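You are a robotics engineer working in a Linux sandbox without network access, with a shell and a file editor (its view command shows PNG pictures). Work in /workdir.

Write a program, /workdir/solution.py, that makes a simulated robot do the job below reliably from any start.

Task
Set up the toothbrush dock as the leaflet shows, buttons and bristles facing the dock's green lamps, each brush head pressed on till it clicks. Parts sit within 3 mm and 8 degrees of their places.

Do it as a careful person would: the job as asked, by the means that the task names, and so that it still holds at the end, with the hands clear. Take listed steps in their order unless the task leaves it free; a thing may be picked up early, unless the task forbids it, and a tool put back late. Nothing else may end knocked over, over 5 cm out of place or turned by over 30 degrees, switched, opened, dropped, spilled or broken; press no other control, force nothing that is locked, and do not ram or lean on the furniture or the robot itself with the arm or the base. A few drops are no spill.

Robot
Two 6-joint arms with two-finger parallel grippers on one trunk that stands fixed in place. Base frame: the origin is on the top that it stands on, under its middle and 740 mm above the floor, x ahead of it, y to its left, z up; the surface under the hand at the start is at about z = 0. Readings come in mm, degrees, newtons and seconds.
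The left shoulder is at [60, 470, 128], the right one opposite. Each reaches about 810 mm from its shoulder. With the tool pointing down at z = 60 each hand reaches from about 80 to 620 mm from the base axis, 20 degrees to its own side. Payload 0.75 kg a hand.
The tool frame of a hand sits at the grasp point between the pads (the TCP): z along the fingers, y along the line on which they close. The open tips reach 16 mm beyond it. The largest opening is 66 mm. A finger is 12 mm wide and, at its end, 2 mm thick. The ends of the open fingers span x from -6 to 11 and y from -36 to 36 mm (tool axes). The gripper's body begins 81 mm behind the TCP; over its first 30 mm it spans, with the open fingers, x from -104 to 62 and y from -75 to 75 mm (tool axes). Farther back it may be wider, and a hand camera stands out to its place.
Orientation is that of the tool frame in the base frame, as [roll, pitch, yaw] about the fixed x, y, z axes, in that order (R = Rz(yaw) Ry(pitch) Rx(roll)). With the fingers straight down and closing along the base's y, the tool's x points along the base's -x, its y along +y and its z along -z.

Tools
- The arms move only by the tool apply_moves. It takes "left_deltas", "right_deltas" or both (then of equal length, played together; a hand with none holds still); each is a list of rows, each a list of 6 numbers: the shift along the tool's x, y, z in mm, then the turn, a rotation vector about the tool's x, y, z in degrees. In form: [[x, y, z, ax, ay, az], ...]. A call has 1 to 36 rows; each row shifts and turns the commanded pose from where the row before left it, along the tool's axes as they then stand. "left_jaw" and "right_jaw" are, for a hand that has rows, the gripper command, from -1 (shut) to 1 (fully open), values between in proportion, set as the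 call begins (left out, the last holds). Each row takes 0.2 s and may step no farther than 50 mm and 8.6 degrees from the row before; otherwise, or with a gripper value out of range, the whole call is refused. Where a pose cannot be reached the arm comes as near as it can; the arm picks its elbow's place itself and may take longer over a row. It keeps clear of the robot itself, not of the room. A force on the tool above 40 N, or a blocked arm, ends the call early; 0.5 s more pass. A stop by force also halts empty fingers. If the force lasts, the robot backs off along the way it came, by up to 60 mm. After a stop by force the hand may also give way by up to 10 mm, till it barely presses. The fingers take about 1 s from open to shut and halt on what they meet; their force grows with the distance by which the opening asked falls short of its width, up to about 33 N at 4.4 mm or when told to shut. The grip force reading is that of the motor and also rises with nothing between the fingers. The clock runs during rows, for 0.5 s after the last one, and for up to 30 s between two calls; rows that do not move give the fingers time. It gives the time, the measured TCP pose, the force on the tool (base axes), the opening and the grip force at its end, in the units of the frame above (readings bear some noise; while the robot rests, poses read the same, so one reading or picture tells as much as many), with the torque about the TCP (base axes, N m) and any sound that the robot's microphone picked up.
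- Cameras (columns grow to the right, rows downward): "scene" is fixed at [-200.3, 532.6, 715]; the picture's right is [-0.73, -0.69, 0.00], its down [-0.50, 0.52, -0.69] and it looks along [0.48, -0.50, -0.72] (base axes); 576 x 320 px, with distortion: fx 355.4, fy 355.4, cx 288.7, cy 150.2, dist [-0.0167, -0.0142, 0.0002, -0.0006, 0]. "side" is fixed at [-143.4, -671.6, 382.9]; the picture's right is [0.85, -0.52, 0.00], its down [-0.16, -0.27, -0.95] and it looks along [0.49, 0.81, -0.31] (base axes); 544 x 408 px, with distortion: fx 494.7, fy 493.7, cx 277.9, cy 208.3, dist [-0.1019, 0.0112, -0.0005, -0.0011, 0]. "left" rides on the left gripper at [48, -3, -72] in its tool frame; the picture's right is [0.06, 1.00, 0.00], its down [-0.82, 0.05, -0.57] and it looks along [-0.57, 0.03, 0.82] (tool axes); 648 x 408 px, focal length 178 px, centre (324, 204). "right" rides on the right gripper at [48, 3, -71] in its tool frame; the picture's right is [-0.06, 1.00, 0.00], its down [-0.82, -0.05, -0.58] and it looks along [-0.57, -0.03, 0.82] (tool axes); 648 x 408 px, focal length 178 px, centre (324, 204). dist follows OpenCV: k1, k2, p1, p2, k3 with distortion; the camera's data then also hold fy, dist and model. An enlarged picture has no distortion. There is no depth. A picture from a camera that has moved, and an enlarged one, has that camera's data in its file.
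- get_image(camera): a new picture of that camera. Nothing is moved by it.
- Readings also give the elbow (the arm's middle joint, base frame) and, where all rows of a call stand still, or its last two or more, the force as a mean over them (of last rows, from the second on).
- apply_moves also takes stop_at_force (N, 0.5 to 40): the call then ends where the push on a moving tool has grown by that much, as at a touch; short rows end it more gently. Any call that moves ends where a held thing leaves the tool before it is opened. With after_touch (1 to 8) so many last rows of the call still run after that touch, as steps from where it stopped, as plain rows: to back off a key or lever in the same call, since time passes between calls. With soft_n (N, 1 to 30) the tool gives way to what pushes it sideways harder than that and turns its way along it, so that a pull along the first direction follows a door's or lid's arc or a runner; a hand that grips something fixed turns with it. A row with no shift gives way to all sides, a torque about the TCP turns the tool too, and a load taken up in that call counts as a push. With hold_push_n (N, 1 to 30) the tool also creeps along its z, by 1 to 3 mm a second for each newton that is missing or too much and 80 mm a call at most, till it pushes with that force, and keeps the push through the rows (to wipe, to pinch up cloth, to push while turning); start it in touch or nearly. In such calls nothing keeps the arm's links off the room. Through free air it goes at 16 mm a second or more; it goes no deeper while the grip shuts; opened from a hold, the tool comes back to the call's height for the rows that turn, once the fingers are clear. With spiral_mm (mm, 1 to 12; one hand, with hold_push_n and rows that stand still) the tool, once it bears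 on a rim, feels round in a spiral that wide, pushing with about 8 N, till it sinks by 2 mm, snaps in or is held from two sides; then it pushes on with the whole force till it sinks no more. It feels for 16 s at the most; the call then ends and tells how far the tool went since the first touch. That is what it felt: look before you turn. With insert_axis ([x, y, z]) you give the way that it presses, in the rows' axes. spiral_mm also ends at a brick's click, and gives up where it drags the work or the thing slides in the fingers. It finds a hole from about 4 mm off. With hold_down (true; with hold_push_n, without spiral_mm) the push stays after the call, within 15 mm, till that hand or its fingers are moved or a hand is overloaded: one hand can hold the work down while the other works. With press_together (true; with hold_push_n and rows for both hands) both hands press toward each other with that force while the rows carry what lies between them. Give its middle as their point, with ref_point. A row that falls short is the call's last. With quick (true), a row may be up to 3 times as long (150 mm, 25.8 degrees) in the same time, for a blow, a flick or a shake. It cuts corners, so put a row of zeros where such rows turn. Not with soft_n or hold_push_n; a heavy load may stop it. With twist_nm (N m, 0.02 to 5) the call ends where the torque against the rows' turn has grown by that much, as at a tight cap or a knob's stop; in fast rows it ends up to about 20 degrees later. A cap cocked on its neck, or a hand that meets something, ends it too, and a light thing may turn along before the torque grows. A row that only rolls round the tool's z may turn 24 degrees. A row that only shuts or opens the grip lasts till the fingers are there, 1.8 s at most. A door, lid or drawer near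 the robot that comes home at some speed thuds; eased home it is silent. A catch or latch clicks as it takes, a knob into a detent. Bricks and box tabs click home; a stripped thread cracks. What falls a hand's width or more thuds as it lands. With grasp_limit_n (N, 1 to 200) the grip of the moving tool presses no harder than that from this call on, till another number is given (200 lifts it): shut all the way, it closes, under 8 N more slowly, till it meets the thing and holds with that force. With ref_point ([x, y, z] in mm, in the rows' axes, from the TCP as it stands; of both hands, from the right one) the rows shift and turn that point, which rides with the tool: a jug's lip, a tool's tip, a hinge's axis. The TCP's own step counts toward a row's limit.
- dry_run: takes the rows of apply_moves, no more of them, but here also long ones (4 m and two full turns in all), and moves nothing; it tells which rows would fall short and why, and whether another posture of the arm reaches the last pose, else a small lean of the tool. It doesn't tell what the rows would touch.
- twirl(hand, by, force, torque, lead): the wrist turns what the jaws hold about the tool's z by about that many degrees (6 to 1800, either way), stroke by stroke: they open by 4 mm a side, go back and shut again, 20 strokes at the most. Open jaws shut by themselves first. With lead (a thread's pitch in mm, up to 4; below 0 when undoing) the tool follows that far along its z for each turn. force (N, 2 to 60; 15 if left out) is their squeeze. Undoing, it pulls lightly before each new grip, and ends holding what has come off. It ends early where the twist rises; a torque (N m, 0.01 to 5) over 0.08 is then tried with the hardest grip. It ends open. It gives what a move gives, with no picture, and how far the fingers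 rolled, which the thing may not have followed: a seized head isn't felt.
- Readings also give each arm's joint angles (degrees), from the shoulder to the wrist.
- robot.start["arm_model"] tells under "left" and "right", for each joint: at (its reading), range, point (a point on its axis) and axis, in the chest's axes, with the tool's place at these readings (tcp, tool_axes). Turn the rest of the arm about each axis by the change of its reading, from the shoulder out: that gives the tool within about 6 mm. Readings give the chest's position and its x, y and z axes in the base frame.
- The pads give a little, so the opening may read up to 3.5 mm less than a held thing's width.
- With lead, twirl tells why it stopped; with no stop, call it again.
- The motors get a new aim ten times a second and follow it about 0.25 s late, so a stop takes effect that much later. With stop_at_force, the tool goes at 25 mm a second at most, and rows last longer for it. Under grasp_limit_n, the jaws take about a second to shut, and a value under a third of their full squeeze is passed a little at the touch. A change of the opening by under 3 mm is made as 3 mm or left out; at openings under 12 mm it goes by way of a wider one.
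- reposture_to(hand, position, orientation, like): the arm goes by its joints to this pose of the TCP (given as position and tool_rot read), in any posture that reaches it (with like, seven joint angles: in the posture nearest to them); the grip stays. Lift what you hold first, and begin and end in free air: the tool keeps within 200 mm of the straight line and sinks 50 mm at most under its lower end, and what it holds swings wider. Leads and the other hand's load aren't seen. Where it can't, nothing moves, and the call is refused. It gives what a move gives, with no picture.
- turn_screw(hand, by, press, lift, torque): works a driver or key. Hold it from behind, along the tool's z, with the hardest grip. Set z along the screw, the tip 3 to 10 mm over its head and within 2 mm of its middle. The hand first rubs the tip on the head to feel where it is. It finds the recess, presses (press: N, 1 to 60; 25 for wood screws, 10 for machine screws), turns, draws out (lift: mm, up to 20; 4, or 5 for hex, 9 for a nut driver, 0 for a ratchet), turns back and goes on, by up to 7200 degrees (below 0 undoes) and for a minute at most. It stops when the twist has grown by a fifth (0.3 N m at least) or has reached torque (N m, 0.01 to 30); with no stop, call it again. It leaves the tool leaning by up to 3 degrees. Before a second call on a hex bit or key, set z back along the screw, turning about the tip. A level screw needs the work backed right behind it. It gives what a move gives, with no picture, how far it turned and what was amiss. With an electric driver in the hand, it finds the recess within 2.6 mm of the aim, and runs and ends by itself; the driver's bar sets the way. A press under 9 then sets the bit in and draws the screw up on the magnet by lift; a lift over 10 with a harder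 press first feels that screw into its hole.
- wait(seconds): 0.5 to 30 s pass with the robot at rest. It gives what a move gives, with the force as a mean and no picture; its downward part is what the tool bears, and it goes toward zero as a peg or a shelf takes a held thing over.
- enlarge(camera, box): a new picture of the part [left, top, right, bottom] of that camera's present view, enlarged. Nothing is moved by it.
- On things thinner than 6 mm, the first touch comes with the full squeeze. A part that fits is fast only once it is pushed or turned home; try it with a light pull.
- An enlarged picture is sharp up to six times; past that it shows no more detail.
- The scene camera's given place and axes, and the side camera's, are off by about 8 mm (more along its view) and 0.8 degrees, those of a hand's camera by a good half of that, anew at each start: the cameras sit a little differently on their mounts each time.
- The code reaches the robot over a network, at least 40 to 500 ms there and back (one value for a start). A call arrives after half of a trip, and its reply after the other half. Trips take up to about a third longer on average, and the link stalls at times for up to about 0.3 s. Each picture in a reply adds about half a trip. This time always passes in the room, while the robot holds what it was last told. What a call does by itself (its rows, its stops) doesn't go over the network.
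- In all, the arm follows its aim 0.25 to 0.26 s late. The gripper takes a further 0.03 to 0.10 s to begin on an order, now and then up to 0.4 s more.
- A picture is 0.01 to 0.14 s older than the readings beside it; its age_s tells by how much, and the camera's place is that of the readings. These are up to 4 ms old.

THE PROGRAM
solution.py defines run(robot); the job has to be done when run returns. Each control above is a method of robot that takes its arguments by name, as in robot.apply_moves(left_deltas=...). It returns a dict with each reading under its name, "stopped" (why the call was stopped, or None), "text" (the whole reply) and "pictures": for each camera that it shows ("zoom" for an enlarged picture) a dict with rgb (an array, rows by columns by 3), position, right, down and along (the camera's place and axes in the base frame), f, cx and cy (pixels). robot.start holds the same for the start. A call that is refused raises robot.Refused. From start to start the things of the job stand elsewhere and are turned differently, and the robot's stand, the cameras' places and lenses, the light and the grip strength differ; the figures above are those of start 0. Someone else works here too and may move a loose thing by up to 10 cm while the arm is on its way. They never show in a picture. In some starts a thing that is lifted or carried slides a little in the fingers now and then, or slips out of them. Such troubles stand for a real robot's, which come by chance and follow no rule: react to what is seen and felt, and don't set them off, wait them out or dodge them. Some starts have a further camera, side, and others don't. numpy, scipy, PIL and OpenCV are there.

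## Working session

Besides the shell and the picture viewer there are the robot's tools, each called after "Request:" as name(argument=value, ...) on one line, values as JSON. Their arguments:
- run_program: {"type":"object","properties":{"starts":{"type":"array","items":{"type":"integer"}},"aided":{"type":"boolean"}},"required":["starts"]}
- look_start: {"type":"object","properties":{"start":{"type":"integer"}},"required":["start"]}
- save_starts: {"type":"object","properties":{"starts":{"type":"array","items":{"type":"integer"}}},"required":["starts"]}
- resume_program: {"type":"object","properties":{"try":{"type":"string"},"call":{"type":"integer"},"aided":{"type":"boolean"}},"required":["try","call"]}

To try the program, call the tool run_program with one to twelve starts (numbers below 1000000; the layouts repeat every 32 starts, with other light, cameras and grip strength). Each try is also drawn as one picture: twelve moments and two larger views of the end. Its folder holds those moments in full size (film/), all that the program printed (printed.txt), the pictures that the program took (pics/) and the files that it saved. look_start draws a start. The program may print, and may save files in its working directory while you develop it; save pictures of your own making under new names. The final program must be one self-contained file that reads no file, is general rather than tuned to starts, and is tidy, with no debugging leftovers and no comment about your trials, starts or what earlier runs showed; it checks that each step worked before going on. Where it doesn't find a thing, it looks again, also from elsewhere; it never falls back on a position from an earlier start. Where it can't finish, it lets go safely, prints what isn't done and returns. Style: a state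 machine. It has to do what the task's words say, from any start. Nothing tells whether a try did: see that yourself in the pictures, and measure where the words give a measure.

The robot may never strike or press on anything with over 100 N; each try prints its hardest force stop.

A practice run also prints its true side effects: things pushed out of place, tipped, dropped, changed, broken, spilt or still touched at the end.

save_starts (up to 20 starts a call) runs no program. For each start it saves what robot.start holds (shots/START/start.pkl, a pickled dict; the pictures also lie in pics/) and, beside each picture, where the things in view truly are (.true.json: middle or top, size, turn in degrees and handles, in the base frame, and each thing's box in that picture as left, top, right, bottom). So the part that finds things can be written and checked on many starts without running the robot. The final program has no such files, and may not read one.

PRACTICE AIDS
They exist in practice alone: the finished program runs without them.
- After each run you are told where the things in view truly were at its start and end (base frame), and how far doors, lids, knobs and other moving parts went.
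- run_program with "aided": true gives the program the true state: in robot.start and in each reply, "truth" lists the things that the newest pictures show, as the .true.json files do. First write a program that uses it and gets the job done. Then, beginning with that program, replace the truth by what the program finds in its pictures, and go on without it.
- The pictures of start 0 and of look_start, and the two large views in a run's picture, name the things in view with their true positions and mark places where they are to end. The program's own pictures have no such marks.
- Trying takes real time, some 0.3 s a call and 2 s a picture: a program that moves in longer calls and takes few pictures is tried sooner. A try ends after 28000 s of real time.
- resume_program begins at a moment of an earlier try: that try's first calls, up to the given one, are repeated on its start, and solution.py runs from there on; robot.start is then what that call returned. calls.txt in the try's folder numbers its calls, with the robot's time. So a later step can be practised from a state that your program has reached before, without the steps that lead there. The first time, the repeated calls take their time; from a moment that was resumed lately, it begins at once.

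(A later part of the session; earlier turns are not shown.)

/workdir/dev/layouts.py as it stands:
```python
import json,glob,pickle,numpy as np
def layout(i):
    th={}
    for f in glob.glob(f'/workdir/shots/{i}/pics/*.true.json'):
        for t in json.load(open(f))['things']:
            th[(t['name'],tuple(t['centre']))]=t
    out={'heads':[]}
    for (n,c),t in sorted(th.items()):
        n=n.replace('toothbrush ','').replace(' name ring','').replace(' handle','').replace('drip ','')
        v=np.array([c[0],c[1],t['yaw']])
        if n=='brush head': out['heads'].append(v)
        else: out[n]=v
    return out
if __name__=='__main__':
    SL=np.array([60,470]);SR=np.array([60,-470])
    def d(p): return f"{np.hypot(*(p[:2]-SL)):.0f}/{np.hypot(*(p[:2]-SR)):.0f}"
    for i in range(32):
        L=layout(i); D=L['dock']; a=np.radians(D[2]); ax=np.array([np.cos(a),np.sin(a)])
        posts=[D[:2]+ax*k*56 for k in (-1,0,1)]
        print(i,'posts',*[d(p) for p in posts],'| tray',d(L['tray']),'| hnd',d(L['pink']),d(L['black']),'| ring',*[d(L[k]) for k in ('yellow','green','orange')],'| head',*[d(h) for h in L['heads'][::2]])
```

```bash
cd /workdir/dev; sed -n 290,570p m8_job.py; cat dev_trace.py head.txt
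```

```text
            if fit:
                part.T, arm.in_hand = fit.T, inv(arm.tool_at(pic.q)) @ fit.T
                return
        raise Interrupted("the part doesn't show in the fingers")

    # ------------------------------------------------------------ states

    def raise_hands(self):
        for arm in self.arms:
            self.rise(arm, 310 - arm.tool[2, 3], 25.0)
        for arm in self.arms:
            arm.travel([self.lookout(arm, PARKING)], 36.0)
            self.parked.add(arm)
        for arm in self.arms:
            for place in LOOKOUTS[0]:
                self.go(arm, self.lookout(arm, place), FULL_OPENING)
                self.eyes.picture(arm)
                pics = []
                for opening in (FULL_OPENING, 24.0):
                    arm.set_opening(opening)
                    pics.append(self.eyes.picture(arm, carry(arm.tool, box_corners((14, opening + 24, 26), (3, 0, 4))), 12.0))
                if self.eyes.find_fingers(arm, pics):
                    break
        return State.SURVEY

    def survey(self):
        self.searching = True
        for attempt in range(len(LOOKOUTS)):
            views = self.look_around(attempt)
            if len(self.eyes.calibration.sightings) < 8:
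                self.find_dock_first(views)
                if self.dock.T is None:
                    continue
            for thing in self.things:
                if thing.T is None:
                    self.find(thing, views)
            if len(self.eyes.known()) == len(self.things):
                break
        self.searching = False
        trace_survey(self)  # DEV
        return self.going_on()

    def going_on(self):
        """The state from which to go on after an interruption."""
        if not any(arm.load for arm in self.arms):
            return State.CHOOSE
        if self.step.failures >= MOST_FAILURES + 3:
            return State.LET_GO
        return State.CARRY if self.step.ready and self.step.failures % 3 and self.step.failures < MOST_FAILURES else State.PUT_ASIDE

    def planner(self):
        part = self.step.part
        return Planner(self.arms, self.placed(but=part), part, self.step.seat if self.step.ready else None)

    def choose(self):
        """Takes the next step that is open and can be done, and plans the part's next move."""
        for self.step in self.steps:
            step = self.step
            if not step.done and step.failures < MOST_FAILURES and step.part.T is not None and step.ready:
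                self.plan = self.planner().best(step.barred)
                if self.plan:
                    trace_plan(self)  # DEV
                    return State.PICK
                step.failures = MOST_FAILURES
        self.step = self.plan = None
        return State.VERIFY

    def pick(self):
        part, plan, arm = self.step.part, self.plan, self.plan.arm
        self.step.barred.append((arm, plan.tool))
        self.go(arm, arm.joints_for(shifted(part.T @ plan.tool, RISE_OVER[part.kind] * UP)), plan.opening)
        self.remeasure(arm, part, loose_spread(part.T, 2.5, 3, 0.5, 0.6))
        if not np.isfinite(hand_cost(Space(arm, None, self.placed()), (part.T @ plan.tool)[None], np.array([plan.opening]), 20.0)[0]):
            raise Interrupted("the grasp no longer fits")
        arm.slide(shifted(part.T @ plan.tool, 10 * UP))
        arm.learn_offset(0.5)
        for _ in range(3):
            arm.settle(part.T @ plan.tool, 0.9)
            self.remeasure(arm, part, loose_spread(part.T, 1.0, 1.5, 0.5, 0.4))
            off = six(inv(part.T @ plan.tool) @ arm.tool)
            trace("grasp off", off)  # DEV
            if np.abs(off[:3] / (1.5, 1.0, 2.0)).max() < 1:
                break
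        arm.set_opening(0.0)
        trace("grip", arm.opening, plan.width)  # DEV
        if not max(plan.width - 5, 0.3) < arm.opening < plan.width + 2.5:
            raise Interrupted("the fingers did not close on the part")
        in_hand = inv(arm.tool) @ part.T
        in_hand[1, 3] -= carry(in_hand, carry(plan.tool, PAD))[1]
        arm.load, arm.in_hand, arm.held_width = part, in_hand, arm.opening
        part.rests_on = part.mark = None
        if part.kind == "head" and self.step.on_base:
            self.goal_turn, plan.spot = EYE, None
            return State.PRESS
        self.rise(arm, CARRY_RISE, 10.0)
        self.see_load(arm, sure=False)
        self.step.barred.pop()
        part.holder = None
        return State.CARRY

    def goal(self):
        """Where the part in the hand is to go."""
        return (self.step.seat if self.plan.spot is None else self.plan.spot) @ self.goal_turn

    def aim(self, height):
        """The tool's pose with the part so high over its goal."""
        return self.goal() @ pose(height * UP) @ inv(self.plan.arm.in_hand)

    def height(self):
        """How high the part is over its goal."""
        return (inv(self.goal()) @ self.step.part.T)[2, 3]

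    def stuck_on(self):
        """Whether the part in the hand is a head so far down its shaft that it would lift the handle."""
        step = self.step
        return step.part.kind == "head" and self.plan.spot is None and step.base.T is not None and self.height() < SHAFT_GRIP + 6

    def carry(self):
        arm, part = self.plan.arm, self.step.part
        self.goal_turn, turns = EYE, likenesses_of(part)
        tools = self.goal() @ turns @ inv(arm.in_hand)
        space = Space(arm, None, self.placed(but=part) + [(part, self.goal())])
        cost = hand_cost(space, tools, np.full(len(tools), self.plan.opening), CARRY_RISE)
        cost += np.nan_to_num(np.linalg.norm((arm.joints_for(tools) - arm.goal) * JOINT_COST, axis=1)) / 150
        if not np.isfinite(cost).any():
            raise Interrupted("the part can't be placed as it is held")
        self.goal_turn = turns[cost.argmin()]
        self.go(arm, arm.joints_for(self.aim(CARRY_RISE)))
        return State.ALIGN if self.plan.spot is None else State.SET_DOWN

    def put_aside(self):
        """Finds a spot on the table for a part that can't go to its seat as it is held."""
        self.step.barred.append((self.plan.arm, self.plan.tool))
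        self.plan.spot = self.planner().spot_for(self.plan.arm, self.plan.opening)
        return State.LET_GO if self.plan.spot is None else State.CARRY

    def set_down(self):
        arm = self.plan.arm
        self.see_load(arm, sure=False)
        arm.slide(self.aim(16.0))
        arm.learn_offset(0.5)
        arm.settle(self.aim(6.0), 1.0)
        for depth in (-3.0, -6.0, -9.0):
            arm.slide(self.aim(depth), pace=5.0)
            trace("set down", depth, self.height(), arm.force)  # DEV
            if self.height() > depth + 2.0:
                return State.RELEASE
        raise Interrupted("the part did not meet the table")

    def see_base(self, arm):
        self.remeasure(arm, self.step.base, loose_spread(self.step.base.T, 1.0, 0.7, 0.5, 0.4), self.step.focus)

    def peek(self, arm):
        """Moves aside as far as it takes for the camera to see the base past the part in the hand."""
        asides = np.vstack([[0, 0, 0], around(25, [0], 8), around(50, [0], 8)]) @ self.goal()[:3, :3].T
        postures = arm.joints_for(shifted(self.aim(CARRY_RISE), asides))
        free = joint_room(postures) > 0.5
        free[free] = self.space(arm).gaps(postures[free], arm.opening, load_balls(arm)).min(1) > 10
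        shown = [self.eyes.shows(arm, q, self.step.base, self.step.focus) if ok else 0 for q, ok in zip(postures, free)]
        best = np.argmax(np.minimum(shown, 120) - 0.7 * np.linalg.norm(asides, axis=1))
        trace("peek", shown, best)  # DEV
        if best:
            arm.travel([postures[best]], 15.0)

    def align(self):
        arm, step = self.plan.arm, self.step
        height, within = ENTRY[step.part.kind] + 4.0, AIM_WITHIN[step.part.kind]
        self.peek(arm)
        self.see_load(arm, sure=False)
        self.see_base(arm)
        arm.slide(self.aim(CARRY_RISE), self.aim(height + 10))
        arm.learn_offset(0.5)
        for attempt in range(4):
            arm.settle(self.aim(height), within, arm.in_hand[:3, 3])
            self.see_load(arm, sure=True)
            if self.eyes.shows(arm, arm.q, step.base, step.focus) > 90:
                self.see_base(arm)
            off = six(inv(self.goal() @ pose(height * UP)) @ step.part.T)
            trace("align", attempt, off)  # DEV
            if np.linalg.norm(off[:2]) < within + 0.15 * attempt and abs(off[2]) < 3 and np.abs(off[3:]).max() < 1 + 0.3 * attempt:
                break
        return State.INSERT

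    def insert(self):
        arm, part = self.plan.arm, self.step.part
        for height in (ENTRY[part.kind] - 6.5, -2.5):
            arm.slide(self.aim(height), pace=4.0)
            trace("insert", height, self.height(), arm.force, arm.goal - arm.q)  # DEV
            if self.height() > max(height + 3.8, 2.5):
                raise Interrupted("the part does not go on")
            if part.kind == "head":
                return State.PRESS
        return State.RELEASE

    def press(self):
        """Pushes the head down its shaft, harder and harder, till it clicks."""
        arm = self.plan.arm
        arm.heard_click = False
        if self.height() > SHAFT_GRIP + 1:
            arm.slide(self.aim(SHAFT_GRIP), pace=4.0)
        for force in PRESS_FORCES:
            push = arm.yielding(-force * self.goal()[:3, 2], self.goal()[:3, 3])
            arm.send(list(np.linspace(arm.command, arm.joints_for(self.aim(self.height())) + arm.lead + push, 4)[[1, 2, 3, 3]]))
            trace("press", force, six(inv(self.goal()) @ arm.load.T), arm.force, arm.heard_click)  # DEV
            if arm.heard_click or self.height() < -6:
                break
        return State.RELEASE

    def release(self):
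        arm, part = self.plan.arm, self.step.part
        arm.relax()
        self.step.clicked |= arm.heard_click and self.stuck_on()
        part.last_view, arm.load = (arm, arm.q), None
        part.rests_on = self.step.base if self.plan.spot is None else None
        arm.set_opening(self.plan.opening)
        self.rise(arm, RISE_OVER[part.kind], 12.0)
        return State.CHECK

    def check(self):
        arm, step = self.plan.arm, self.step
        self.remeasure(arm, step.part, loose_spread(step.part.T, 1.0, 2.0, 1.0, 1.5))
        if self.plan.spot is None:
            step.judge()
            step.failures += not step.done
        return State.CHOOSE

    def recover(self):
        """Gets the hands clear after a mishap, and goes on from what is left."""
        for arm in self.arms:
            if arm in self.parked:
                continue
            if arm.dropped:
                arm.load.T = arm.load.was = arm.load = None
            if arm.load and self.stuck_on() and self.step.on_base:
                return State.RELEASE
            if not arm.load and self.plan and arm is self.plan.arm and arm.opening < self.plan.opening - 3:
                arm.set_opening(self.plan.opening)
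            self.rise(arm, min(CARRY_RISE if arm.load else 90.0, 310 - arm.tool[2, 3]), 12.0)
        return State.SURVEY if len(self.eyes.known()) < len(self.things) else self.going_on()

    def verify(self):
        """Looks the finished dock over, and opens again any step that no longer holds."""
        self.reviews += 1
        done = [step for step in self.steps if step.done]
        if not done or self.reviews > 3:
            return State.PARK
        arm = self.arms_near(self.dock.T)[0]
        for step in done:
            if step.part.kind in ("tray", "handle"):
                self.visit(arm, step.part, step.part.T, -self.dock.T[:3, 1])
                for brush in [step] + [other for other in done if other.base is step.part]:
                    self.remeasure(arm, brush.part, loose_spread(brush.part.T, 1.5, 2.0, 1.0, 1.0))
                    if brush is step:
                        self.eyes.measure(arm, self.dock, loose_spread(self.dock.T, 1.0, 0.7))
                    brush.judge()
        return State.PARK if all(step.done for step in done) else State.CHOOSE

    def let_go(self):
        """Lowers a part that can't be put anywhere else till it touches, and opens the fingers."""
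        for arm in self.arms:
            if arm.load:
                part, arm.load = arm.load, None
                try:
                    arm.slide(shifted(arm.tool, -part.T[2, 3] * UP), pace=8.0, stop_at_force=8)
                except Interrupted:
                    arm.resync()
                arm.set_opening(self.plan.opening)
                self.rise(arm, 90.0)
        return State.PARK

    def park(self):
        for arm in self.arms:
            self.make_room(arm)
        return State.DONE


def run(robot):
    Job(robot).run()
import pickle, time, os
np.set_printoptions(precision=2, suppress=True, linewidth=220)
_LOG = open('log.txt', 'w'); _T0 = time.time(); _N = {'fit': 0, 'call': 0, 't': 0, 'truth': {}}
def trace(*a):
    print(f"[{_N['call']} t{_N['t']:.0f}]", *[round(x, 2) if isinstance(x, float) else x for x in a], file=_LOG, flush=True)
def trace_move(arm, reply, rows):
    trace('   mv', arm.side[0], rows, arm.tool[:3, 3].round(), 'err', arm.goal - arm.q, 'F', arm.force.round(), 'w', arm.opening, reply['stopped'] or '',
          _extra(reply))
    if _extra(reply): trace('TEXT', _extra(reply))
def _extra(reply): return ' | '.join(l for l in reply['text'].splitlines() if not l.startswith(('t:', 'left_', 'right_', 'chest', 'left joints', 'right joints')))
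def _true(t, T):
    c = carry(T, t.middle); tr = [x for x in _N.get('now') or [] if all(w in x['name'] for w in t.name.split()[:2])]
    if not tr: return ''
    x = min(tr, key=lambda x: np.linalg.norm(x['centre'] - c))
    return f"true {np.round(x['centre'], 1).tolist()} {x['yaw']:.0f}" + ''.join(f' {k}={v}' for k, v in x.items() if k not in ('name', 'centre', 'yaw', 'box', 'size'))
def trace_fit(pics, thing, T, cov, others, fit, starts):
    _N['fit'] += 1; n = _N['fit']; pic = pics[0]
    trace(' fit', n, thing.name, pic.arm.side[0], f'share {fit.share:.2f} n {fit.count} miss {fit.miss:.2f} sur {fit.surprise:.1f} f {pic.f:.0f}', 'moved', six(inv(T) @ fit.T), _true(thing, fit.T))
    os.makedirs('fits', exist_ok=True)
    pickle.dump(dict(pics=[dict(png=cv2.imencode('.png', p.raw.astype(np.uint8))[1], gain=(p.rgb.sum((0, 1)) / p.raw.sum((0, 1))), f=p.f, centre=p.centre, camera=p.camera) for p in pics],
                     name=thing.name, T=T, cov=cov, fit=fit.T, share=fit.share, starts=np.array(starts), opening=pic.opening, tool=pic.arm.tool_at(pic.q),
                     others=[(t.name, t.T) for t in _N['job'].eyes.known(thing) if any(s is t.shape for s, _ in others)]), open(f'fits/{n}.pkl', 'wb'))
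def trace_state(job, state):
    _N['job'] = job
    trace('STATE', state.name, job.step.part.name if job.step else '', f'real {time.time() - _T0:.0f} cpu {time.process_time():.0f}')
    os.makedirs('st', exist_ok=True)
    if not os.path.exists(f"st/{_N['call']}.pkl"): _Out(open(f"st/{_N['call']}.pkl", 'wb'), job).dump((job, state, _N['call'], _N['truth']))
class _Out(pickle.Pickler):
    def __init__(s, f, job): super().__init__(f); s.job = job
    def persistent_id(s, o):
        if isinstance(o, type) and globals().get(o.__name__) is o and o.__module__ == __name__: return ('cls', o.__name__)
        if isinstance(o, _Spy): return ('robot',)
        if isinstance(o, Shape): return ('shape', [t.name for t in s.job.things if t.shape is o][0])
        if isinstance(o, np.ndarray) and o.size > 200000: return ('big',)
class _In(pickle.Unpickler):
    def __init__(s, f, robot):
        super().__init__(f); s.robot = robot
        L = [make_pole(), make_dock(), make_leaflet(), make_tray(), *make_holders()] + [make_handle(c) for c, _ in BRUSHES] + [make_ring(c) for _, c in BRUSHES] + [make_head(k) for k in (1, 2, 3)]
        s.shapes = {t.name: t.shape for t in L}
    def persistent_load(s, p):
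        return globals()[p[1]] if p[0] == 'cls' else s.robot if p[0] == 'robot' else s.shapes[p[1]] if p[0] == 'shape' else None
def _resume(robot, path):
    job, state, _N['call'], _N['truth'] = _In(open(path, 'rb'), _Spy(robot)).load()
    _N['fit'] = 1000; job.run(state)
def trace_trouble(e):
    import traceback
    trace('INTERRUPTED', e) if isinstance(e, Interrupted) else trace('BUG', traceback.format_exc())
def trace_plan(job):
    p = job.plan; T = job.step.part.T @ p.tool
    trace('PLAN', job.step.part.name, p.arm.side, f'cost {p.cost:.1f} lean {180 - lean_of(T):.0f}', 'q', p.arm.joints_for(T).round(), 'spot', None if p.spot is None else six(p.spot).round())
def trace_survey(job):
    for t in job.things[1:]:
        if t.T is None: trace('  survey', t.name, None); continue
        c = carry(t.T, t.middle); tr = [x for x in _N['truth'].values() if all(w in x['name'] for w in t.name.split()[:2])]
        tr = min(tr, key=lambda x: np.linalg.norm(x['centre'] - c)) if tr else None
        trace('  survey', t.name, t.T[:3, 3].round(1), round(yaw_of(t.T), 1), round(lean_of(t.T), 1), *(('off', (c - tr['centre'])[:2].round(1), round(wrap(yaw_of(t.T) - tr['yaw']), 1)) if tr else ()))
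    for a in job.arms: trace('  errors', a.errors)
    for arm, q, seen, w, mark in job.eyes.calibration.sightings: trace('  resid', arm.side[0], mark, q.round(), six(inv(job.eyes.calibration.marks[mark]) @ arm.camera_at(q) @ seen))
class _Spy:
    def __init__(s, robot): s._r = robot; s.start = robot.start; s.Refused = robot.Refused; s._see(robot.start)
    def _see(s, r):
        _N['t'] = r.get('t', _N['t']); _N['now'] = r.get('truth')
        for x in r.get('truth') or []: _N['truth'][x['name'] + (str(x['centre']) if 'head' in x['name'] else '')] = x
    def __getattr__(s, k):
        def call(**a):
            _N['call'] += 1; r = getattr(s._r, k)(**a); s._see(r); return r
        return call
"""Sets up the toothbrush dock: drip tray, handles, name rings, brush heads."""
```

```bash
cd /workdir/dev; cat build.py ed.py sm.sh lg.sh vf.py rf.py ds.py m0_dev.py x3.py; ls /workdir /workdir/tries 2>/dev/null | head -60
```

```text
import sys,re
final='final' in sys.argv; extra=[a for a in sys.argv[1:] if a.endswith('.py')]
mods=['m1_kin','m2_shape','m3_edge','m4_parts','m5_arm','m6_space','m7_eyes','m8_job']
top,body=[],[]
for m in mods:
    for l in open(f'/workdir/dev/{m}.py').read().rstrip().split('\n')+['','']:
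        if l.endswith('# BUILD-DROP') or (final and l.endswith('# DEV')): continue
        if l.endswith('# BUILD-TOP'): top.append(l.replace('  # BUILD-TOP','')); continue
        body.append(l)
top=sorted(set(top),key=lambda l:('scipy' in l,'enum' not in l and 'contextlib' not in l,l))
head=open('/workdir/dev/head.txt').read()
src=head+'\n'.join(top)+'\n\n'+'\n'.join(body).rstrip()+'\n'
if not final:
    src=src.replace('    Job(robot).run()','    Job(_Spy(robot)).run()')+'\n'+open('/workdir/dev/dev_trace.py').read()
    for a in sys.argv[1:]:
        if '@' in a:
            import glob
            r,n=a.split('@'); src+=f"\ndef run(robot): _resume(robot, '{glob.glob('/workdir/runs/'+r+'*')[0]}/st/{n}.pkl')\n"
    for e in extra: src+='\n'+open('/workdir/dev/'+e).read()
else: src=src.replace(' as trouble:',':')
compile(src,'solution.py','exec'); open('/workdir/solution.py','w').write(src); print(len(src.splitlines()),'lines')
def sub(f,a,b,n=1):
    f='/workdir/dev/'+f; s=open(f).read(); assert s.count(a)>=1,(f,a); assert n==0 or s.count(a)==n,(f,a,s.count(a)); open(f,'w').write(s.replace(a,b))
#!/bin/bash
# sm.sh RUN_DIRPREFIX [from] [to] : digest of a log
W=${W:-150} ./lg.sh $1 ${2:-0} ${3:-99999} | grep "PLAN\|INTERR\|LOST\|BUG\|Error\|TEXT\|judge\|STATE \(SURVEY\|VERIFY\|LET_GO\|PUT_ASIDE\|PARK\)" | grep -v "TEXT stops so far: [0-9]*, the hardest at [0-9]* N$"
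#!/bin/bash
# lg.sh RUN [from-call] [to-call] [mv]
f=$(ls -d /workdir/runs/$1*|head -1)/log.txt
awk -v a=${2:-0} -v b=${3:-99999} -v mv=${4:-0} '{n=substr($1,2)+0; if(n>=a&&n<=b&&(mv||$3!="mv"))print}' $f | sed 's/  */ /g; s/\[ /[/g; s/ \]/]/g' | cut -c1-${W:-170}
import sys,pickle,glob
from dbg import *
from m7_eyes import *
def things():
    L=[make_pole(),make_dock(),make_leaflet(),make_tray(),*make_holders()]
    L+=[make_handle(c) for c,_ in BRUSHES]+[make_ring(c) for _,c in BRUSHES]+[make_head(k) for k in(1,2,3)]
    return {t.name:t for t in L}
TH=things()
def load(run,n):
    d=pickle.load(open(glob.glob(f'/workdir/runs/{run}*')[0]+f'/fits/{n}.pkl','rb')); pics=[]
    for p in d['pics']:
        q=Picture.__new__(Picture); q.raw=cv2.imdecode(p['png'],1).astype(np.float32); q.rgb=q.raw*p['gain'].astype(np.float32); q.f,q.centre,q.camera=p['f'],p['centre'],p['camera']; q.size=np.array(q.raw.shape[1::-1]); q.arm=None; pics.append(q)
    d['pics']=pics; d['thing']=TH[d['name']]; d['occ']=[(TH[k].shape,T) for k,T in d['others']]+[(finger_cover(d['opening']),d['tool'])]
    return d
if __name__=='__main__':
    run=sys.argv[1]; ims=[]
    for a in sys.argv[2:]:
        d=load(run,a.rstrip('pr'))
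        for p in d['pics']:
            im=draw(p,[] if a.endswith('r') else [(d['thing'].shape,d['T'] if a.endswith('p') else d['fit'])],d['occ'])
            cv2.putText(im,f"{a} {d['name']} {d['share']:.2f}",(20,20),0,.6,(255,255,0),2); ims.append(im)
    c=min(len(ims),3) if len(ims)!=4 else 2; w=648 if len(ims)<=4 else 520
    mont(ims,c,w=w,h=w*408//648)
import sys,time
from vf import *
def refit(d):
    return best_fit(d['pics'],d['thing'].shape,[(d['T']@s,moved_spread(pose(R=s[:3,:3].T),d['cov'])) for s in d['starts']],d['occ'])
if __name__=='__main__':
    run=sys.argv[1]; ims=[]; show='-v' in sys.argv
    for a in [a for a in sys.argv[2:] if a!='-v']:
        d=load(run,a); t=time.time(); f=refit(d)
        print(a,d['name'],f"old {d['share']:.2f} new {f.share:.2f} n {f.count} miss {f.miss:.2f} sur {f.surprise:.1f}",six(inv(d['fit'])@f.T),f'{time.time()-t:.2f}s')
        if show:
            im=draw(d['pics'][0],[(d['thing'].shape,f.T)],d['occ']); cv2.putText(im,f"{a} {d['name']} {f.share:.2f}",(20,20),0,.6,(255,255,0),2); ims.append(im)
    if show:
        c=min(len(ims),3) if len(ims)!=4 else 2; w=648 if len(ims)<=4 else 520
        mont(ims,c,w=w,h=w*408//648)
import re,glob,numpy as np
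def fits(run, name=''):
    """(n, call, name, state, true centre, true yaw, tilt, held)"""
    out=[]; state=''; held=False
    for l in open(glob.glob(f'/workdir/runs/{run}*')[0]+'/log.txt'):
        m=re.match(r'\[(\d+) t\d+\] STATE (\w+)',l)
        if m:
            state=m[2]
            if state in('RELEASE','CHOOSE'): held=False
        if '] grip ' in l: held=True
        m=re.match(r'\[(\d+) t\d+\]  fit (\d+) (.*?) [lr] share (\S+) .*true \[(.*?)\] (\S+) tilt=(\d+)',l)
        if m and name in m[3]: out.append(dict(n=int(m[2]),call=int(m[1]),name=m[3],share=float(m[4]),state=state,c=np.array(eval('['+m[5]+']')),yaw=float(m[6]),tilt=int(m[7]),held=held,run=run))
    return out
def trace(*a): pass
def trace_move(*a): pass
def trace_fit(*a,**k): pass
def _insert(self):
    arm, part = self.plan.arm, self.step.part
    last = {}
    take = arm.take
    def take2(reply): last['r'] = reply; take(reply)
    arm.take = take2
    def log(tag):
        r = last['r']; F = np.array(r[arm.side + '_force']); M = np.array(r[arm.side + '_moment'])
        J = jacobian(arm.side, arm.q, fk(arm.side, arm.q)[:3, 3])
        tau = np.degrees(J[:3].T @ F) / 1000 + J[3:].T @ M
        trace('P', tag, 'off', six(inv(self.goal()) @ part.T), 'F', F, 'tau', tau, 'dq', arm.command - arm.q, 'w', arm.opening)
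        np.save(f'p{_N["call"]}.npy', np.r_[tau, arm.command - arm.q, arm.q, F, M])
    arm.slide(self.aim(19.0), 4.0); log('19')
    for h in (16, 13, 11):
        arm.slide(self.aim(h), 4.0); log(h)
    for force in (3, 6, 9, 12, 15, 18, 21, 24, 27, 30, 33):
        push = arm.yielding(-force * self.goal()[:3, 2], self.goal()[:3, 3])
        try: arm.send(list(np.linspace(arm.command, arm.joints_for(self.aim(self.height())) + arm.lead + push, 4)[[1, 2, 3, 3]]))
        except Interrupted as e: trace('int', e); break
        log(force)
        if force % 6 == 0:
            r = self.robot.get_image(camera='side' if 'side' in self.robot.start['pictures'] else 'scene')
            trace('truth', [(x['name'], x['centre'], x['tilt'], x['foot_top_z']) for x in r['truth'] if 'black' in x['name'] or 'head' in x['name'] and x['centre'][2] > 150])
        if 'heard' in last['r']['text']: print(last['r']['text']); break
    arm.relax(); log('relax')
    arm.load = None; arm.set_opening(36); self.rise(arm, 88, 12)
    r = self.robot.get_image(camera='side'); trace('truth', [(x['name'], x['centre'], x['tilt'], x['foot_top_z']) for x in r['truth'] if 'black' in x['name'] or 'head' in x['name'] and x['centre'][2] > 150])
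    self.remeasure(arm, part, loose_spread(part.T, 1.0, 2.0, 1.0, 1.5))
    self.step.judge()
    return State.DONE
Job.insert = _insert
/workdir:
dev
pics
runs
shots
solution.py
start0
```

```bash
cd /workdir/dev; ls ../runs; du -sh ../runs; df -h /workdir | tail -1; W=190 ./lg.sh 021_start0 0 99999 | grep -n "STATE\|press\|judge\|align\|insert" | tail -95
```

```text
003_start0
004_start19
004_start25
004_start27
004_start30
004_start4
004_start40
004_start57
004_start8
005_start0
006_start0
007_start15
007_start19
007_start6
008_start0
009_start0
010_start0
011_start0
012_start3
013_start0
014_start0
015_start0
016_start0
017_start0
018_start0
019_start0
020_start0
021_start0
021_start4
021_start5
021_start7
1.6G	../runs
/dev/vda        252G  4.0G   78G   5% /
358:[325 t554] STATE CHECK brush head 1 real 322 cpu 34
360:[326 t554] judge brush head 1 [-0.8 -0.25 4.72 -1.09 1.51 0.56] True
361:[326 t554] STATE CHOOSE brush head 1 real 322 cpu 34
363:[326 t554] STATE PICK brush head 2 real 322 cpu 34
377:[338 t575] STATE RECOVER brush head 2 real 333 cpu 35
378:[339 t577] STATE CARRY brush head 2 real 334 cpu 35
379:[340 t582] STATE ALIGN brush head 2 real 337 cpu 35
384:[341 t582] STATE RECOVER brush head 2 real 338 cpu 35
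385:[342 t585] STATE CARRY brush head 2 real 339 cpu 35
386:[343 t586] STATE ALIGN brush head 2 real 339 cpu 35
391:[344 t586] STATE RECOVER brush head 2 real 340 cpu 36
392:[345 t589] STATE PUT_ASIDE brush head 2 real 342 cpu 36
393:[345 t589] STATE CARRY brush head 2 real 342 cpu 36
394:[346 t593] STATE SET_DOWN brush head 2 real 344 cpu 36
399:[351 t600] STATE RELEASE brush head 2 real 348 cpu 36
400:[354 t606] STATE CHECK brush head 2 real 350 cpu 36
402:[355 t606] STATE CHOOSE brush head 2 real 350 cpu 36
404:[355 t606] STATE PICK brush head 2 real 350 cpu 36
413:[362 t615] STATE RECOVER brush head 2 real 356 cpu 37
414:[363 t619] STATE SURVEY brush head 2 real 357 cpu 37
443:[379 t647] STATE CHOOSE brush head 2 real 372 cpu 39
445:[379 t647] STATE PICK brush head 2 real 372 cpu 39
454:[386 t660] STATE RECOVER brush head 2 real 379 cpu 40
455:[387 t664] STATE SURVEY brush head 2 real 380 cpu 40
484:[403 t692] STATE CHOOSE brush head 2 real 393 cpu 41
486:[403 t692] STATE PICK brush head 2 real 393 cpu 41
494:[412 t706] STATE CARRY brush head 2 real 400 cpu 42
495:[413 t711] STATE ALIGN brush head 2 real 402 cpu 42
506:[422 t720] align 0 [0.26 0.32 -0.71 -0.29 0.06 -0.08]
507:[422 t720] STATE INSERT brush head 2 real 414 cpu 42
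508:[423 t722] insert 19.2 18.95 [2.4 -4. 1.7] [-0.05 -0.08 0.06 0.12 -0.08 -0.15]
509:[423 t722] STATE PRESS brush head 2 real 416 cpu 42
510:[425 t726] press 4 [-0.41 -0.12 12.84 0.27 -0.36 0.15] [1.3 -1.9 2.6] False
511:[426 t727] press 7 [-0.69 -0.41 12.75 0.22 -0.28 0.15] [0.1 -0.6 4.] False
512:[427 t729] press 10 [-1.1 -0.79 11.45 0.03 -0.16 0.16] [-0.9 0.1 2.4] False
513:[428 t730] press 13 [-1.47 -1.44 7.85 -0.07 0.01 0.16] [1.3 -1.4 6.7] False
514:[429 t732] press 16 [-1.55 -1.16 4.65 -0.07 0.02 0.15] [0.8 -2.3 10.8] False
515:[430 t733] press 19 [-1.43 -1.3 -0.16 -0.16 -0.04 0.15] [0.8 0. 9.5] False
517:[431 t735] press 22 [-1.34 -0.98 -5.76 -0.4 0.17 0.16] [1.3 -0.8 15.5] True
518:[431 t735] STATE RELEASE brush head 2 real 432 cpu 42
519:[434 t741] STATE CHECK brush head 2 real 436 cpu 43
521:[435 t741] judge brush head 2 [-0.56 -0.62 -1.22 -0.82 1.02 4.8] True
522:[435 t741] STATE CHOOSE brush head 2 real 437 cpu 43
524:[435 t741] STATE PICK brush head 3 real 437 cpu 43
531:[444 t759] STATE CARRY brush head 3 real 445 cpu 43
532:[445 t763] STATE ALIGN brush head 3 real 447 cpu 43
542:[454 t772] align 0 [-0.03 1.05 0.34 0.15 -0.19 -0.31]
546:[457 t775] align 1 [0.4 0.41 0.05 0.1 -0. -0.05]
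547:[457 t775] STATE INSERT brush head 3 real 465 cpu 44
548:[458 t778] insert 19.2 19.76 [2.4 5.2 1.8] [-0.08 0.01 0.1 0.17 -0.05 -0.02]
549:[458 t778] STATE PRESS brush head 3 real 467 cpu 44
550:[460 t781] press 4 [4.17 -0.91 19.98 0.12 -0.3 0.16] [-1.9 -3. -2.8] False
551:[461 t782] press 7 [5.41 -0.77 18.89 0.11 -0.81 0.16] [-1.5 -2.5 -1.8] False
552:[462 t784] press 10 [5.26 -0.55 18.1 0.21 -0.8 0.15] [-0.2 2.5 2.9] False
553:[463 t785] press 13 [5.31 -0.58 16.5 0.16 -1.11 0.16] [0.8 1.1 5.7] False
554:[464 t787] press 16 [6.64 -0.36 11.32 0.09 -1.83 0.2] [1. 0.8 6.2] False
555:[465 t788] press 19 [5.75 -0.81 7.6 -0.04 -1.65 0.14] [1.3 1.6 13.7] False
557:[466 t790] press 22 [7.09 -0.98 -0.18 -0.14 -2.18 0.11] [1.4 2.4 14.7] True
558:[466 t790] STATE RELEASE brush head 3 real 481 cpu 44
559:[469 t796] STATE CHECK brush head 3 real 486 cpu 44
562:[470 t796] judge brush head 3 [-1.42 -0.19 2.62 -0.17 -0.46 -8.94] False
563:[470 t796] STATE CHOOSE brush head 3 real 487 cpu 45
565:[470 t796] STATE PICK brush head 3 real 487 cpu 45
571:[477 t811] STATE PRESS brush head 3 real 494 cpu 45
572:[478 t813] press 4 [-0.31 0.15 0.81 -0.22 -0. -0.23] [2. -4. 4.9] False
573:[479 t814] press 7 [-0.93 -0.06 0.63 -0.06 -0.15 -0.12] [2.1 -3.9 7.3] False
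574:[480 t816] press 10 [-2. -0.73 0.7 -0.16 0.13 -0.11] [0.1 -1.4 8.8] False
575:[481 t818] press 13 [-2.28 -0.89 0.69 -0.16 0.13 -0.02] [1.9 -2.5 12.1] False
576:[482 t819] press 16 [-2.87 -1.14 0.78 -0.2 0.22 -0.01] [1.4 -3. 15.7] False
577:[483 t821] press 19 [-3.65 -1.58 0.56 -0.36 0.37 -0.13] [1.9 -3.8 17.5] False
578:[484 t822] press 22 [-4.3 -2.35 0.65 -0.36 0.37 -0.03] [1.5 -3.9 21.8] False
579:[485 t824] press 25 [-6.16 -2.78 0.11 -0.48 0.97 -0.11] [-0.4 0. 21.4] False
580:[486 t825] press 28 [-7.15 -3.49 -2.33 -0.71 1.31 -0.13] [-0.7 -0.4 22.6] False
581:[487 t827] press 30 [-8.22 -3.7 -5.06 -0.91 1.56 -0.14] [1. -1.6 26.8] False
582:[487 t827] STATE RELEASE brush head 3 real 517 cpu 45
583:[490 t833] STATE CHECK brush head 3 real 524 cpu 45
586:[491 t833] judge brush head 3 [0.3 -0.89 1.53 -0.13 -0.03 -1.91] True
587:[491 t833] STATE CHOOSE brush head 3 real 525 cpu 45
588:[491 t833] STATE VERIFY real 525 cpu 45
591:[494 t838] judge drip tray [0.17 0.09 0.21 0.29 0.52 179.95] True
594:[497 t843] judge black handle [1.28 0.57 -4.15 -0.44 -0.02 0.85] False
596:[498 t843] judge green ring [-1.82 -1.91 4.69 0.3 0.47 80.12] False
598:[499 t843] judge brush head 1 [-1.88 -2.92 5.68 0.23 -0.09 0.57] False
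601:[502 t846] judge pink handle [0.07 -0.9 0.6 -0.27 -0.03 0.16] True
607:[504 t846] STATE RECOVER real 535 cpu 47
608:[505 t849] STATE SURVEY real 535 cpu 47
664:[620 t1103] judge pink handle [0.02 -1.68 0.57 -0.38 0.19 0.47] True
668:[623 t1110] judge teal handle [-0.16 -1.12 0.57 -0.53 0.07 5.79] False
672:[626 t1115] judge yellow ring [0.44 0.06 -1.13 -0.51 0.93 -0.06] True
676:[629 t1118] judge orange ring [1.07 0.05 0.65 2.84 0.26 39.72] True
725:[680 t1222] STATE CHOOSE real 741 cpu 104
726:[680 t1222] STATE VERIFY real 741 cpu 105
729:[684 t1233] judge pink handle [-1.32 -1.35 1.48 -0.57 0.45 0.85] True
731:[685 t1233] judge yellow ring [-0.52 0.2 -1.45 -0.19 0.31 -0.44] True
732:[685 t1233] STATE PARK real 747 cpu 105
```

```bash
cd /workdir/dev; W=230 ./lg.sh 021_start0 255 505 | grep "fit \|judge\|STATE \(PICK\|PRESS\|ALIGN\|CHECK\)" | sed 's/moved \[[^]]*\]//; s/foot_top_z.*//; s/real.*//' | cut -c1-150; python3 -c "
from layouts import layout
print(layout(0))" | cut -c1-900; ls ../runs/021_start0 | head -20
```

```text
[258 t450] fit 82 yellow ring r share 0.94 n 50 miss 0.45 sur 0.3 f 1071  true [314.0, 120.0, 185.0] -52 tilt=0 
[259 t450] fit 83 pink handle r share 0.80 n 97 miss 0.53 sur 0.4 f 438  true [313.0, 122.0, 116.0] -103 tilt=0 
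[261 t453] fit 84 yellow ring r share 0.91 n 48 miss 0.46 sur 0.1 f 1071  true [314.0, 120.0, 186.0] -52 tilt=0 
[262 t453] fit 85 pink handle r share 0.80 n 100 miss 0.53 sur 0.3 f 439  true [313.0, 122.0, 116.0] -103 tilt=0 
[264 t456] fit 86 yellow ring r share 0.90 n 47 miss 0.47 sur 0.1 f 1071  true [314.0, 120.0, 187.0] -52 tilt=0 
[265 t456] fit 87 pink handle r share 0.82 n 102 miss 0.51 sur 0.2 f 439  true [313.0, 122.0, 116.0] -103 tilt=0 
[268 t460] fit 88 yellow ring r share 0.96 n 50 miss 0.49 sur 0.0 f 1071  true [314.0, 120.0, 187.0] -52 tilt=0 
[269 t460] fit 89 pink handle r share 0.82 n 103 miss 0.49 sur 0.2 f 440  true [313.0, 122.0, 116.0] -103 tilt=0 
[274 t469] STATE CHECK yellow ring 
[275 t469] fit 90 yellow ring r share 1.00 n 32 miss 0.23 sur 0.8 f 1071  true [313.0, 121.0, 173.0] -51 tilt=0 
[275 t469] judge yellow ring [0.95 -0.28 -0. 0.04 0.75 0.27] True
[275 t469] STATE PICK orange ring 
[277 t474] fit 91 orange ring r share 0.94 n 90 miss 0.31 sur 0.4 f 1071  true [105.0, -25.0, 5.0] -150 tilt=0 
[280 t478] fit 92 orange ring r share 0.98 n 94 miss 0.25 sur 0.2 f 965  true [105.0, -25.0, 5.0] -150 tilt=0 
[283 t482] fit 93 orange ring r share 0.96 n 73 miss 0.31 sur 0.4 f 915  true [105.0, -27.0, 53.0] -149 tilt=1 
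[284 t487] STATE ALIGN orange ring 
[286 t488] fit 94 orange ring r share 0.80 n 69 miss 0.43 sur 0.5 f 913  true [265.0, -9.0, 221.0] 146 tilt=1 
[287 t488] fit 95 teal handle r share 0.86 n 119 miss 0.49 sur 0.7 f 801  true [287.0, 4.0, 116.0] -104 tilt=0 
[290 t492] fit 96 orange ring r share 0.77 n 54 miss 0.45 sur 0.2 f 915  true [287.0, 4.0, 186.0] 146 tilt=0 
[295 t501] STATE CHECK orange ring 
[296 t501] fit 97 orange ring r share 0.96 n 53 miss 0.45 sur 1.3 f 1071  true [287.0, 5.0, 173.0] 146 tilt=0 
[296 t501] judge orange ring [-0.41 -0.44 -0.12 -0.03 1.1 40.05] True
[296 t501] STATE PICK brush head 1 
[299 t514] fit 98 brush head 1 l share 0.98 n 64 miss 0.52 sur 0.6 f 1071  true [309.0, -103.0, 50.0] -120 tilt=0 
[303 t520] fit 99 brush head 1 l share 0.90 n 102 miss 0.37 sur 1.1 f 445  true [309.0, -103.0, 50.0] -120 tilt=0 
[306 t524] fit 100 brush head 1 l share 0.60 n 56 miss 0.39 sur 0.3 f 442  true [307.0, -102.0, 93.0] -109 tilt=0 
[307 t528] STATE ALIGN brush head 1 
[309 t530] fit 101 brush head 1 l share 0.67 n 60 miss 0.45 sur 0.3 f 444  true [286.0, 86.0, 263.0] -102 tilt=0 
[310 t530] fit 102 black handle l share 0.83 n 71 miss 0.38 sur 3.6 f 802  true [300.0, 63.0, 116.0] -101 tilt=0 
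[314 t536] fit 103 brush head 1 l share 0.66 n 59 miss 0.39 sur 0.3 f 447  true [298.0, 63.0, 242.0] -102 tilt=1 
[317 t540] fit 104 brush head 1 l share 0.64 n 58 miss 0.40 sur 0.1 f 447  true [298.0, 63.0, 242.0] -102 tilt=2 
[318 t542] STATE PRESS brush head 1 
[325 t554] STATE CHECK brush head 1 
[326 t554] fit 105 brush head 1 l share 0.84 n 54 miss 0.46 sur 1.8 f 1071  true [298.0, 63.0, 215.0] -101 tilt=1 
[326 t554] judge brush head 1 [-0.8 -0.25 4.72 -1.09 1.51 0.56] True
[326 t554] STATE PICK brush head 2 
[328 t560] fit 106 brush head 2 l share 0.98 n 106 miss 0.20 sur 0.6 f 604  true [282.0, -150.0, 50.0] -119 tilt=0 
[331 t564] fit 107 brush head 2 l share 0.62 n 61 miss 0.64 sur 3.1 f 330  true [282.0, -150.0, 50.0] -119 tilt=0 
[335 t570] fit 108 brush head 2 l share 0.55 n 53 miss 0.56 sur 0.3 f 330  true [282.0, -150.0, 50.0] -119 tilt=0 
[338 t575] fit 109 brush head 2 l share 0.34 n 29 miss 0.56 sur 0.5 f 319  true [280.0, -149.0, 94.0] -119 tilt=1 
[338 t575] fit 110 brush head 2 l share 0.39 n 27 miss 0.57 sur 2.5 f 319  true [280.0, -149.0, 94.0] -119 tilt=1 
[340 t582] STATE ALIGN brush head 2 
[341 t582] fit 111 brush head 2 l share 0.23 n 19 miss 0.66 sur 1.6 f 319  true [312.0, 125.0, 268.0] -103 tilt=2 
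[341 t582] fit 112 brush head 2 l share 0.38 n 35 miss 0.65 sur 3.7 f 319  true [312.0, 125.0, 268.0] -103 tilt=2 
[343 t586] STATE ALIGN brush head 2 
[344 t586] fit 113 brush head 2 l share 0.25 n 20 miss 0.82 sur 1.9 f 319  true [315.0, 123.0, 268.0] -103 tilt=1 
[344 t586] fit 114 brush head 2 l share 0.35 n 33 miss 0.72 sur 1.7 f 319  true [315.0, 123.0, 268.0] -103 tilt=1 
[347 t593] fit 115 brush head 2 l share 0.50 n 45 miss 0.61 sur 1.4 f 319  true [384.0, 212.0, 88.0] -179 tilt=1 
[354 t606] STATE CHECK brush head 2 
[355 t606] fit 116 brush head 2 l share 0.98 n 108 miss 0.27 sur 0.7 f 598  true [382.0, 212.0, 38.0] -179 tilt=0 
[355 t606] STATE PICK brush head 2 
[357 t609] fit 117 brush head 2 l share 1.00 n 107 miss 0.30 sur 0.6 f 1049  true [382.0, 212.0, 38.0] -179 tilt=0 
[361 t615] fit 118 brush head 2 l share 0.30 n 35 miss 0.36 sur 1.0 f 340  true [382.0, 212.0, 38.0] -179 tilt=0 
[361 t615] fit 119 brush head 2 l share 0.38 n 45 miss 0.65 sur 3.2 f 340  true [382.0, 212.0, 38.0] -179 tilt=0 
[362 t615] fit 120 brush head 2 l share 0.37 n 44 miss 0.70 sur 2.1 f 340  true [382.0, 212.0, 38.0] -179 tilt=0 
[362 t615] fit 121 brush head 2 l share 0.45 n 55 miss 0.66 sur 2.9 f 340  true [382.0, 212.0, 38.0] -179 tilt=0 
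[379 t647] fit 122 brush head 2 l share 1.00 n 107 miss 0.23 sur 0.6 f 604  true [382.0, 212.0, 38.0] -179 tilt=0 
[379 t647] STATE PICK brush head 2 
[381 t654] fit 123 brush head 2 l share 0.99 n 114 miss 0.42 sur 0.6 f 947  true [382.0, 212.0, 38.0] -179 tilt=0 
[385 t660] fit 124 brush head 2 l share 0.38 n 45 miss 0.50 sur 0.5 f 337  true [382.0, 212.0, 38.0] -179 tilt=0 
[385 t660] fit 125 brush head 2 l share 0.34 n 40 miss 0.62 sur 2.3 f 337  true [382.0, 212.0, 38.0] -179 tilt=0 
[386 t660] fit 126 brush head 2 l share 0.38 n 45 miss 0.73 sur 2.0 f 337  true [382.0, 212.0, 38.0] -179 tilt=0 
[386 t660] fit 127 brush head 2 l share 0.39 n 48 miss 0.78 sur 1.7 f 337  true [382.0, 212.0, 38.0] -179 tilt=0 
[403 t692] fit 128 brush head 2 l share 1.00 n 107 miss 0.23 sur 0.6 f 604  true [382.0, 212.0, 38.0] -179 tilt=0 
[403 t692] STATE PICK brush head 2 
[405 t696] fit 129 brush head 2 l share 0.98 n 114 miss 0.36 sur 0.5 f 904  true [382.0, 212.0, 38.0] -179 tilt=0 
[409 t702] fit 130 brush head 2 l share 0.94 n 113 miss 0.43 sur 0.6 f 331  true [382.0, 212.0, 38.0] -179 tilt=0 
[412 t706] fit 131 brush head 2 l share 0.83 n 74 miss 0.43 sur 0.3 f 321  true [380.0, 212.0, 87.0] -179 tilt=1 
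[413 t711] STATE ALIGN brush head 2 
[414 t711] fit 132 brush head 2 l share 0.43 n 39 miss 0.46 sur 0.2 f 322  true [312.0, 123.0, 261.0] -103 tilt=1 
[414 t711] fit 133 brush head 2 l share 0.51 n 42 miss 0.67 sur 2.4 f 322  true [312.0, 123.0, 261.0] -103 tilt=1 
[415 t711] fit 134 pink handle l share 0.97 n 111 miss 0.35 sur 0.8 f 653  true [313.0, 122.0, 116.0] -103 tilt=0 
[421 t720] fit 135 brush head 2 l share 0.55 n 46 miss 0.74 sur 0.4 f 358  true [315.0, 116.0, 250.0] -102 tilt=7 
[422 t720] fit 136 pink handle l share 0.94 n 106 miss 0.36 sur 0.3 f 575  true [313.0, 122.0, 116.0] -103 tilt=0 
[423 t722] STATE PRESS brush head 2 
[434 t741] STATE CHECK brush head 2 
[435 t741] fit 137 brush head 2 l share 0.81 n 85 miss 0.66 sur 4.4 f 829  true [311.0, 121.0, 215.0] -96 tilt=1 
[435 t741] judge brush head 2 [-0.56 -0.62 -1.22 -0.82 1.02 4.8] True
[435 t741] STATE PICK brush head 3 
[438 t750] fit 138 brush head 3 r share 0.99 n 89 miss 0.34 sur 0.8 f 1071  true [255.0, -196.0, 50.0] -119 tilt=0 
[441 t754] fit 139 brush head 3 r share 0.94 n 102 miss 0.43 sur 1.0 f 507  true [255.0, -196.0, 50.0] -119 tilt=0 
[444 t759] fit 140 brush head 3 r share 0.79 n 73 miss 0.43 sur 0.2 f 501  true [256.0, -199.0, 100.0] -120 tilt=1 
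[445 t763] STATE ALIGN brush head 3 
[446 t763] fit 141 brush head 3 r share 0.78 n 72 miss 0.45 sur 0.1 f 504  true [284.0, 5.0, 258.0] -104 tilt=1 
[447 t763] fit 142 teal handle r share 0.75 n 70 miss 0.24 sur 0.8 f 877  true [287.0, 4.0, 116.0] -104 tilt=0 
[453 t772] fit 143 brush head 3 r share 0.78 n 73 miss 0.45 sur 0.1 f 504  true [286.0, 4.0, 245.0] -105 tilt=0 
[454 t772] fit 144 teal handle r share 0.69 n 74 miss 0.30 sur 0.2 f 824  true [287.0, 4.0, 116.0] -104 tilt=0 
[456 t775] fit 145 brush head 3 r share 0.79 n 73 miss 0.41 sur 0.1 f 504  true [285.0, 4.0, 245.0] -104 tilt=0 
[457 t775] fit 146 teal handle r share 0.67 n 72 miss 0.32 sur 0.2 f 822  true [287.0, 4.0, 116.0] -104 tilt=0 
[458 t778] STATE PRESS brush head 3 
[469 t796] STATE CHECK brush head 3 
[470 t796] fit 147 brush head 3 r share 0.34 n 23 miss 0.82 sur 2.3 f 1071  true [285.0, 5.0, 215.0] -113 tilt=0 
[470 t796] fit 148 brush head 3 r share 0.92 n 67 miss 0.31 sur 3.1 f 1071  true [285.0, 5.0, 215.0] -113 tilt=0 
[470 t796] judge brush head 3 [-1.42 -0.19 2.62 -0.17 -0.46 -8.94] False
[470 t796] STATE PICK brush head 3 
[473 t805] fit 149 brush head 3 l share 0.89 n 95 miss 0.32 sur 1.0 f 1049  true [285.0, 5.0, 215.0] -113 tilt=0 
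[476 t809] fit 150 brush head 3 l share 0.91 n 96 miss 0.47 sur 1.0 f 349  true [285.0, 5.0, 215.0] -113 tilt=0 
[477 t811] STATE PRESS brush head 3 
[490 t833] STATE CHECK brush head 3 
[491 t833] fit 151 brush head 3 l share 0.43 n 27 miss 0.67 sur 3.1 f 1071  true [285.0, 5.0, 215.0] -106 tilt=0 
[491 t833] fit 152 brush head 3 l share 0.89 n 82 miss 0.38 sur 3.5 f 1071  true [285.0, 5.0, 215.0] -106 tilt=0 
[491 t833] judge brush head 3 [0.3 -0.89 1.53 -0.13 -0.03 -1.91] True
[493 t838] fit 153 drip tray l share 0.93 n 149 miss 0.33 sur 0.6 f 735  true [301.0, 63.0, 32.0] -103 tilt=0 
[494 t838] fit 154 dock l share 1.00 n 159 miss 0.27 sur 1.2 f 635  true [295.0, 64.0, 21.0] -103 tilt=0 
[494 t838] judge drip tray [0.17 0.09 0.21 0.29 0.52 179.95] True
[496 t843] fit 155 black handle l share 0.57 n 83 miss 0.46 sur 2.0 f 952  true [300.0, 63.0, 116.0] -101 tilt=0 
[497 t843] fit 156 dock l share 1.00 n 155 miss 0.09 sur 0.2 f 544  true [295.0, 64.0, 21.0] -103 tilt=0 
[497 t843] judge black handle [1.28 0.57 -4.15 -0.44 -0.02 0.85] False
[498 t843] fit 157 green ring l share 1.00 n 48 miss 0.19 sur 0.2 f 1071  true [300.0, 63.0, 173.0] 63 tilt=0 
[498 t843] judge green ring [-1.82 -1.91 4.69 0.3 0.47 80.12] False
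[499 t843] fit 158 brush head 1 l share 0.62 n 58 miss 0.36 sur 0.7 f 752  true [298.0, 63.0, 215.0] -102 tilt=0 
[499 t843] judge brush head 1 [-1.88 -2.92 5.68 0.23 -0.09 0.57] False
[501 t846] fit 159 pink handle l share 0.99 n 149 miss 0.35 sur 0.6 f 891  true [313.0, 121.0, 116.0] -102 tilt=0 
[502 t846] fit 160 dock l share 1.00 n 159 miss 0.11 sur 0.2 f 512  true [295.0, 64.0, 21.0] -103 tilt=0 
[502 t846] judge pink handle [0.07 -0.9 0.6 -0.27 -0.03 0.16] True
[503 t846] fit 161 yellow ring l share 0.95 n 18 miss 0.62 sur 0.5 f 1071  true [313.0, 121.0, 173.0] -51 tilt=0 
[503 t846] fit 162 yellow ring l share 1.00 n 16 miss 0.53 sur 0.3 f 1071  true [313.0, 121.0, 173.0] -51 tilt=0 
[504 t846] fit 163 yellow ring l share 1.00 n 17 miss 0.59 sur 0.4 f 1071  true [313.0, 121.0, 173.0] -51 tilt=0 
[504 t846] fit 164 yellow ring l share 1.00 n 17 miss 0.52 sur 0.4 f 1071  true [313.0, 121.0, 173.0] -51 tilt=0 
{'heads': [array([ 255., -199., -120.]), array([ 282., -151., -120.]), array([ 309., -103., -120.])], 'black': array([ 305.,  386., -117.]), 'tray': array([ 89., 240., 147.]), 'green': array([ 212., -292.,   86.]), 'handle block': array([299., 321., -95.]), 'leaflet': array([530., -45., -76.]), 'orange': array([ 105.,  -25., -150.]), 'peg board': array([ 284., -152., -120.]), 'pink': array([293., 256., -81.]), 'teal': array([299., 321., -87.]), 'dock': array([ 295.,   64., -103.]), 'yellow': array([  64., -146.,   52.])}
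calls.txt
film
film.png
fits
log.txt
pics
printed.txt
solution.py
st
```

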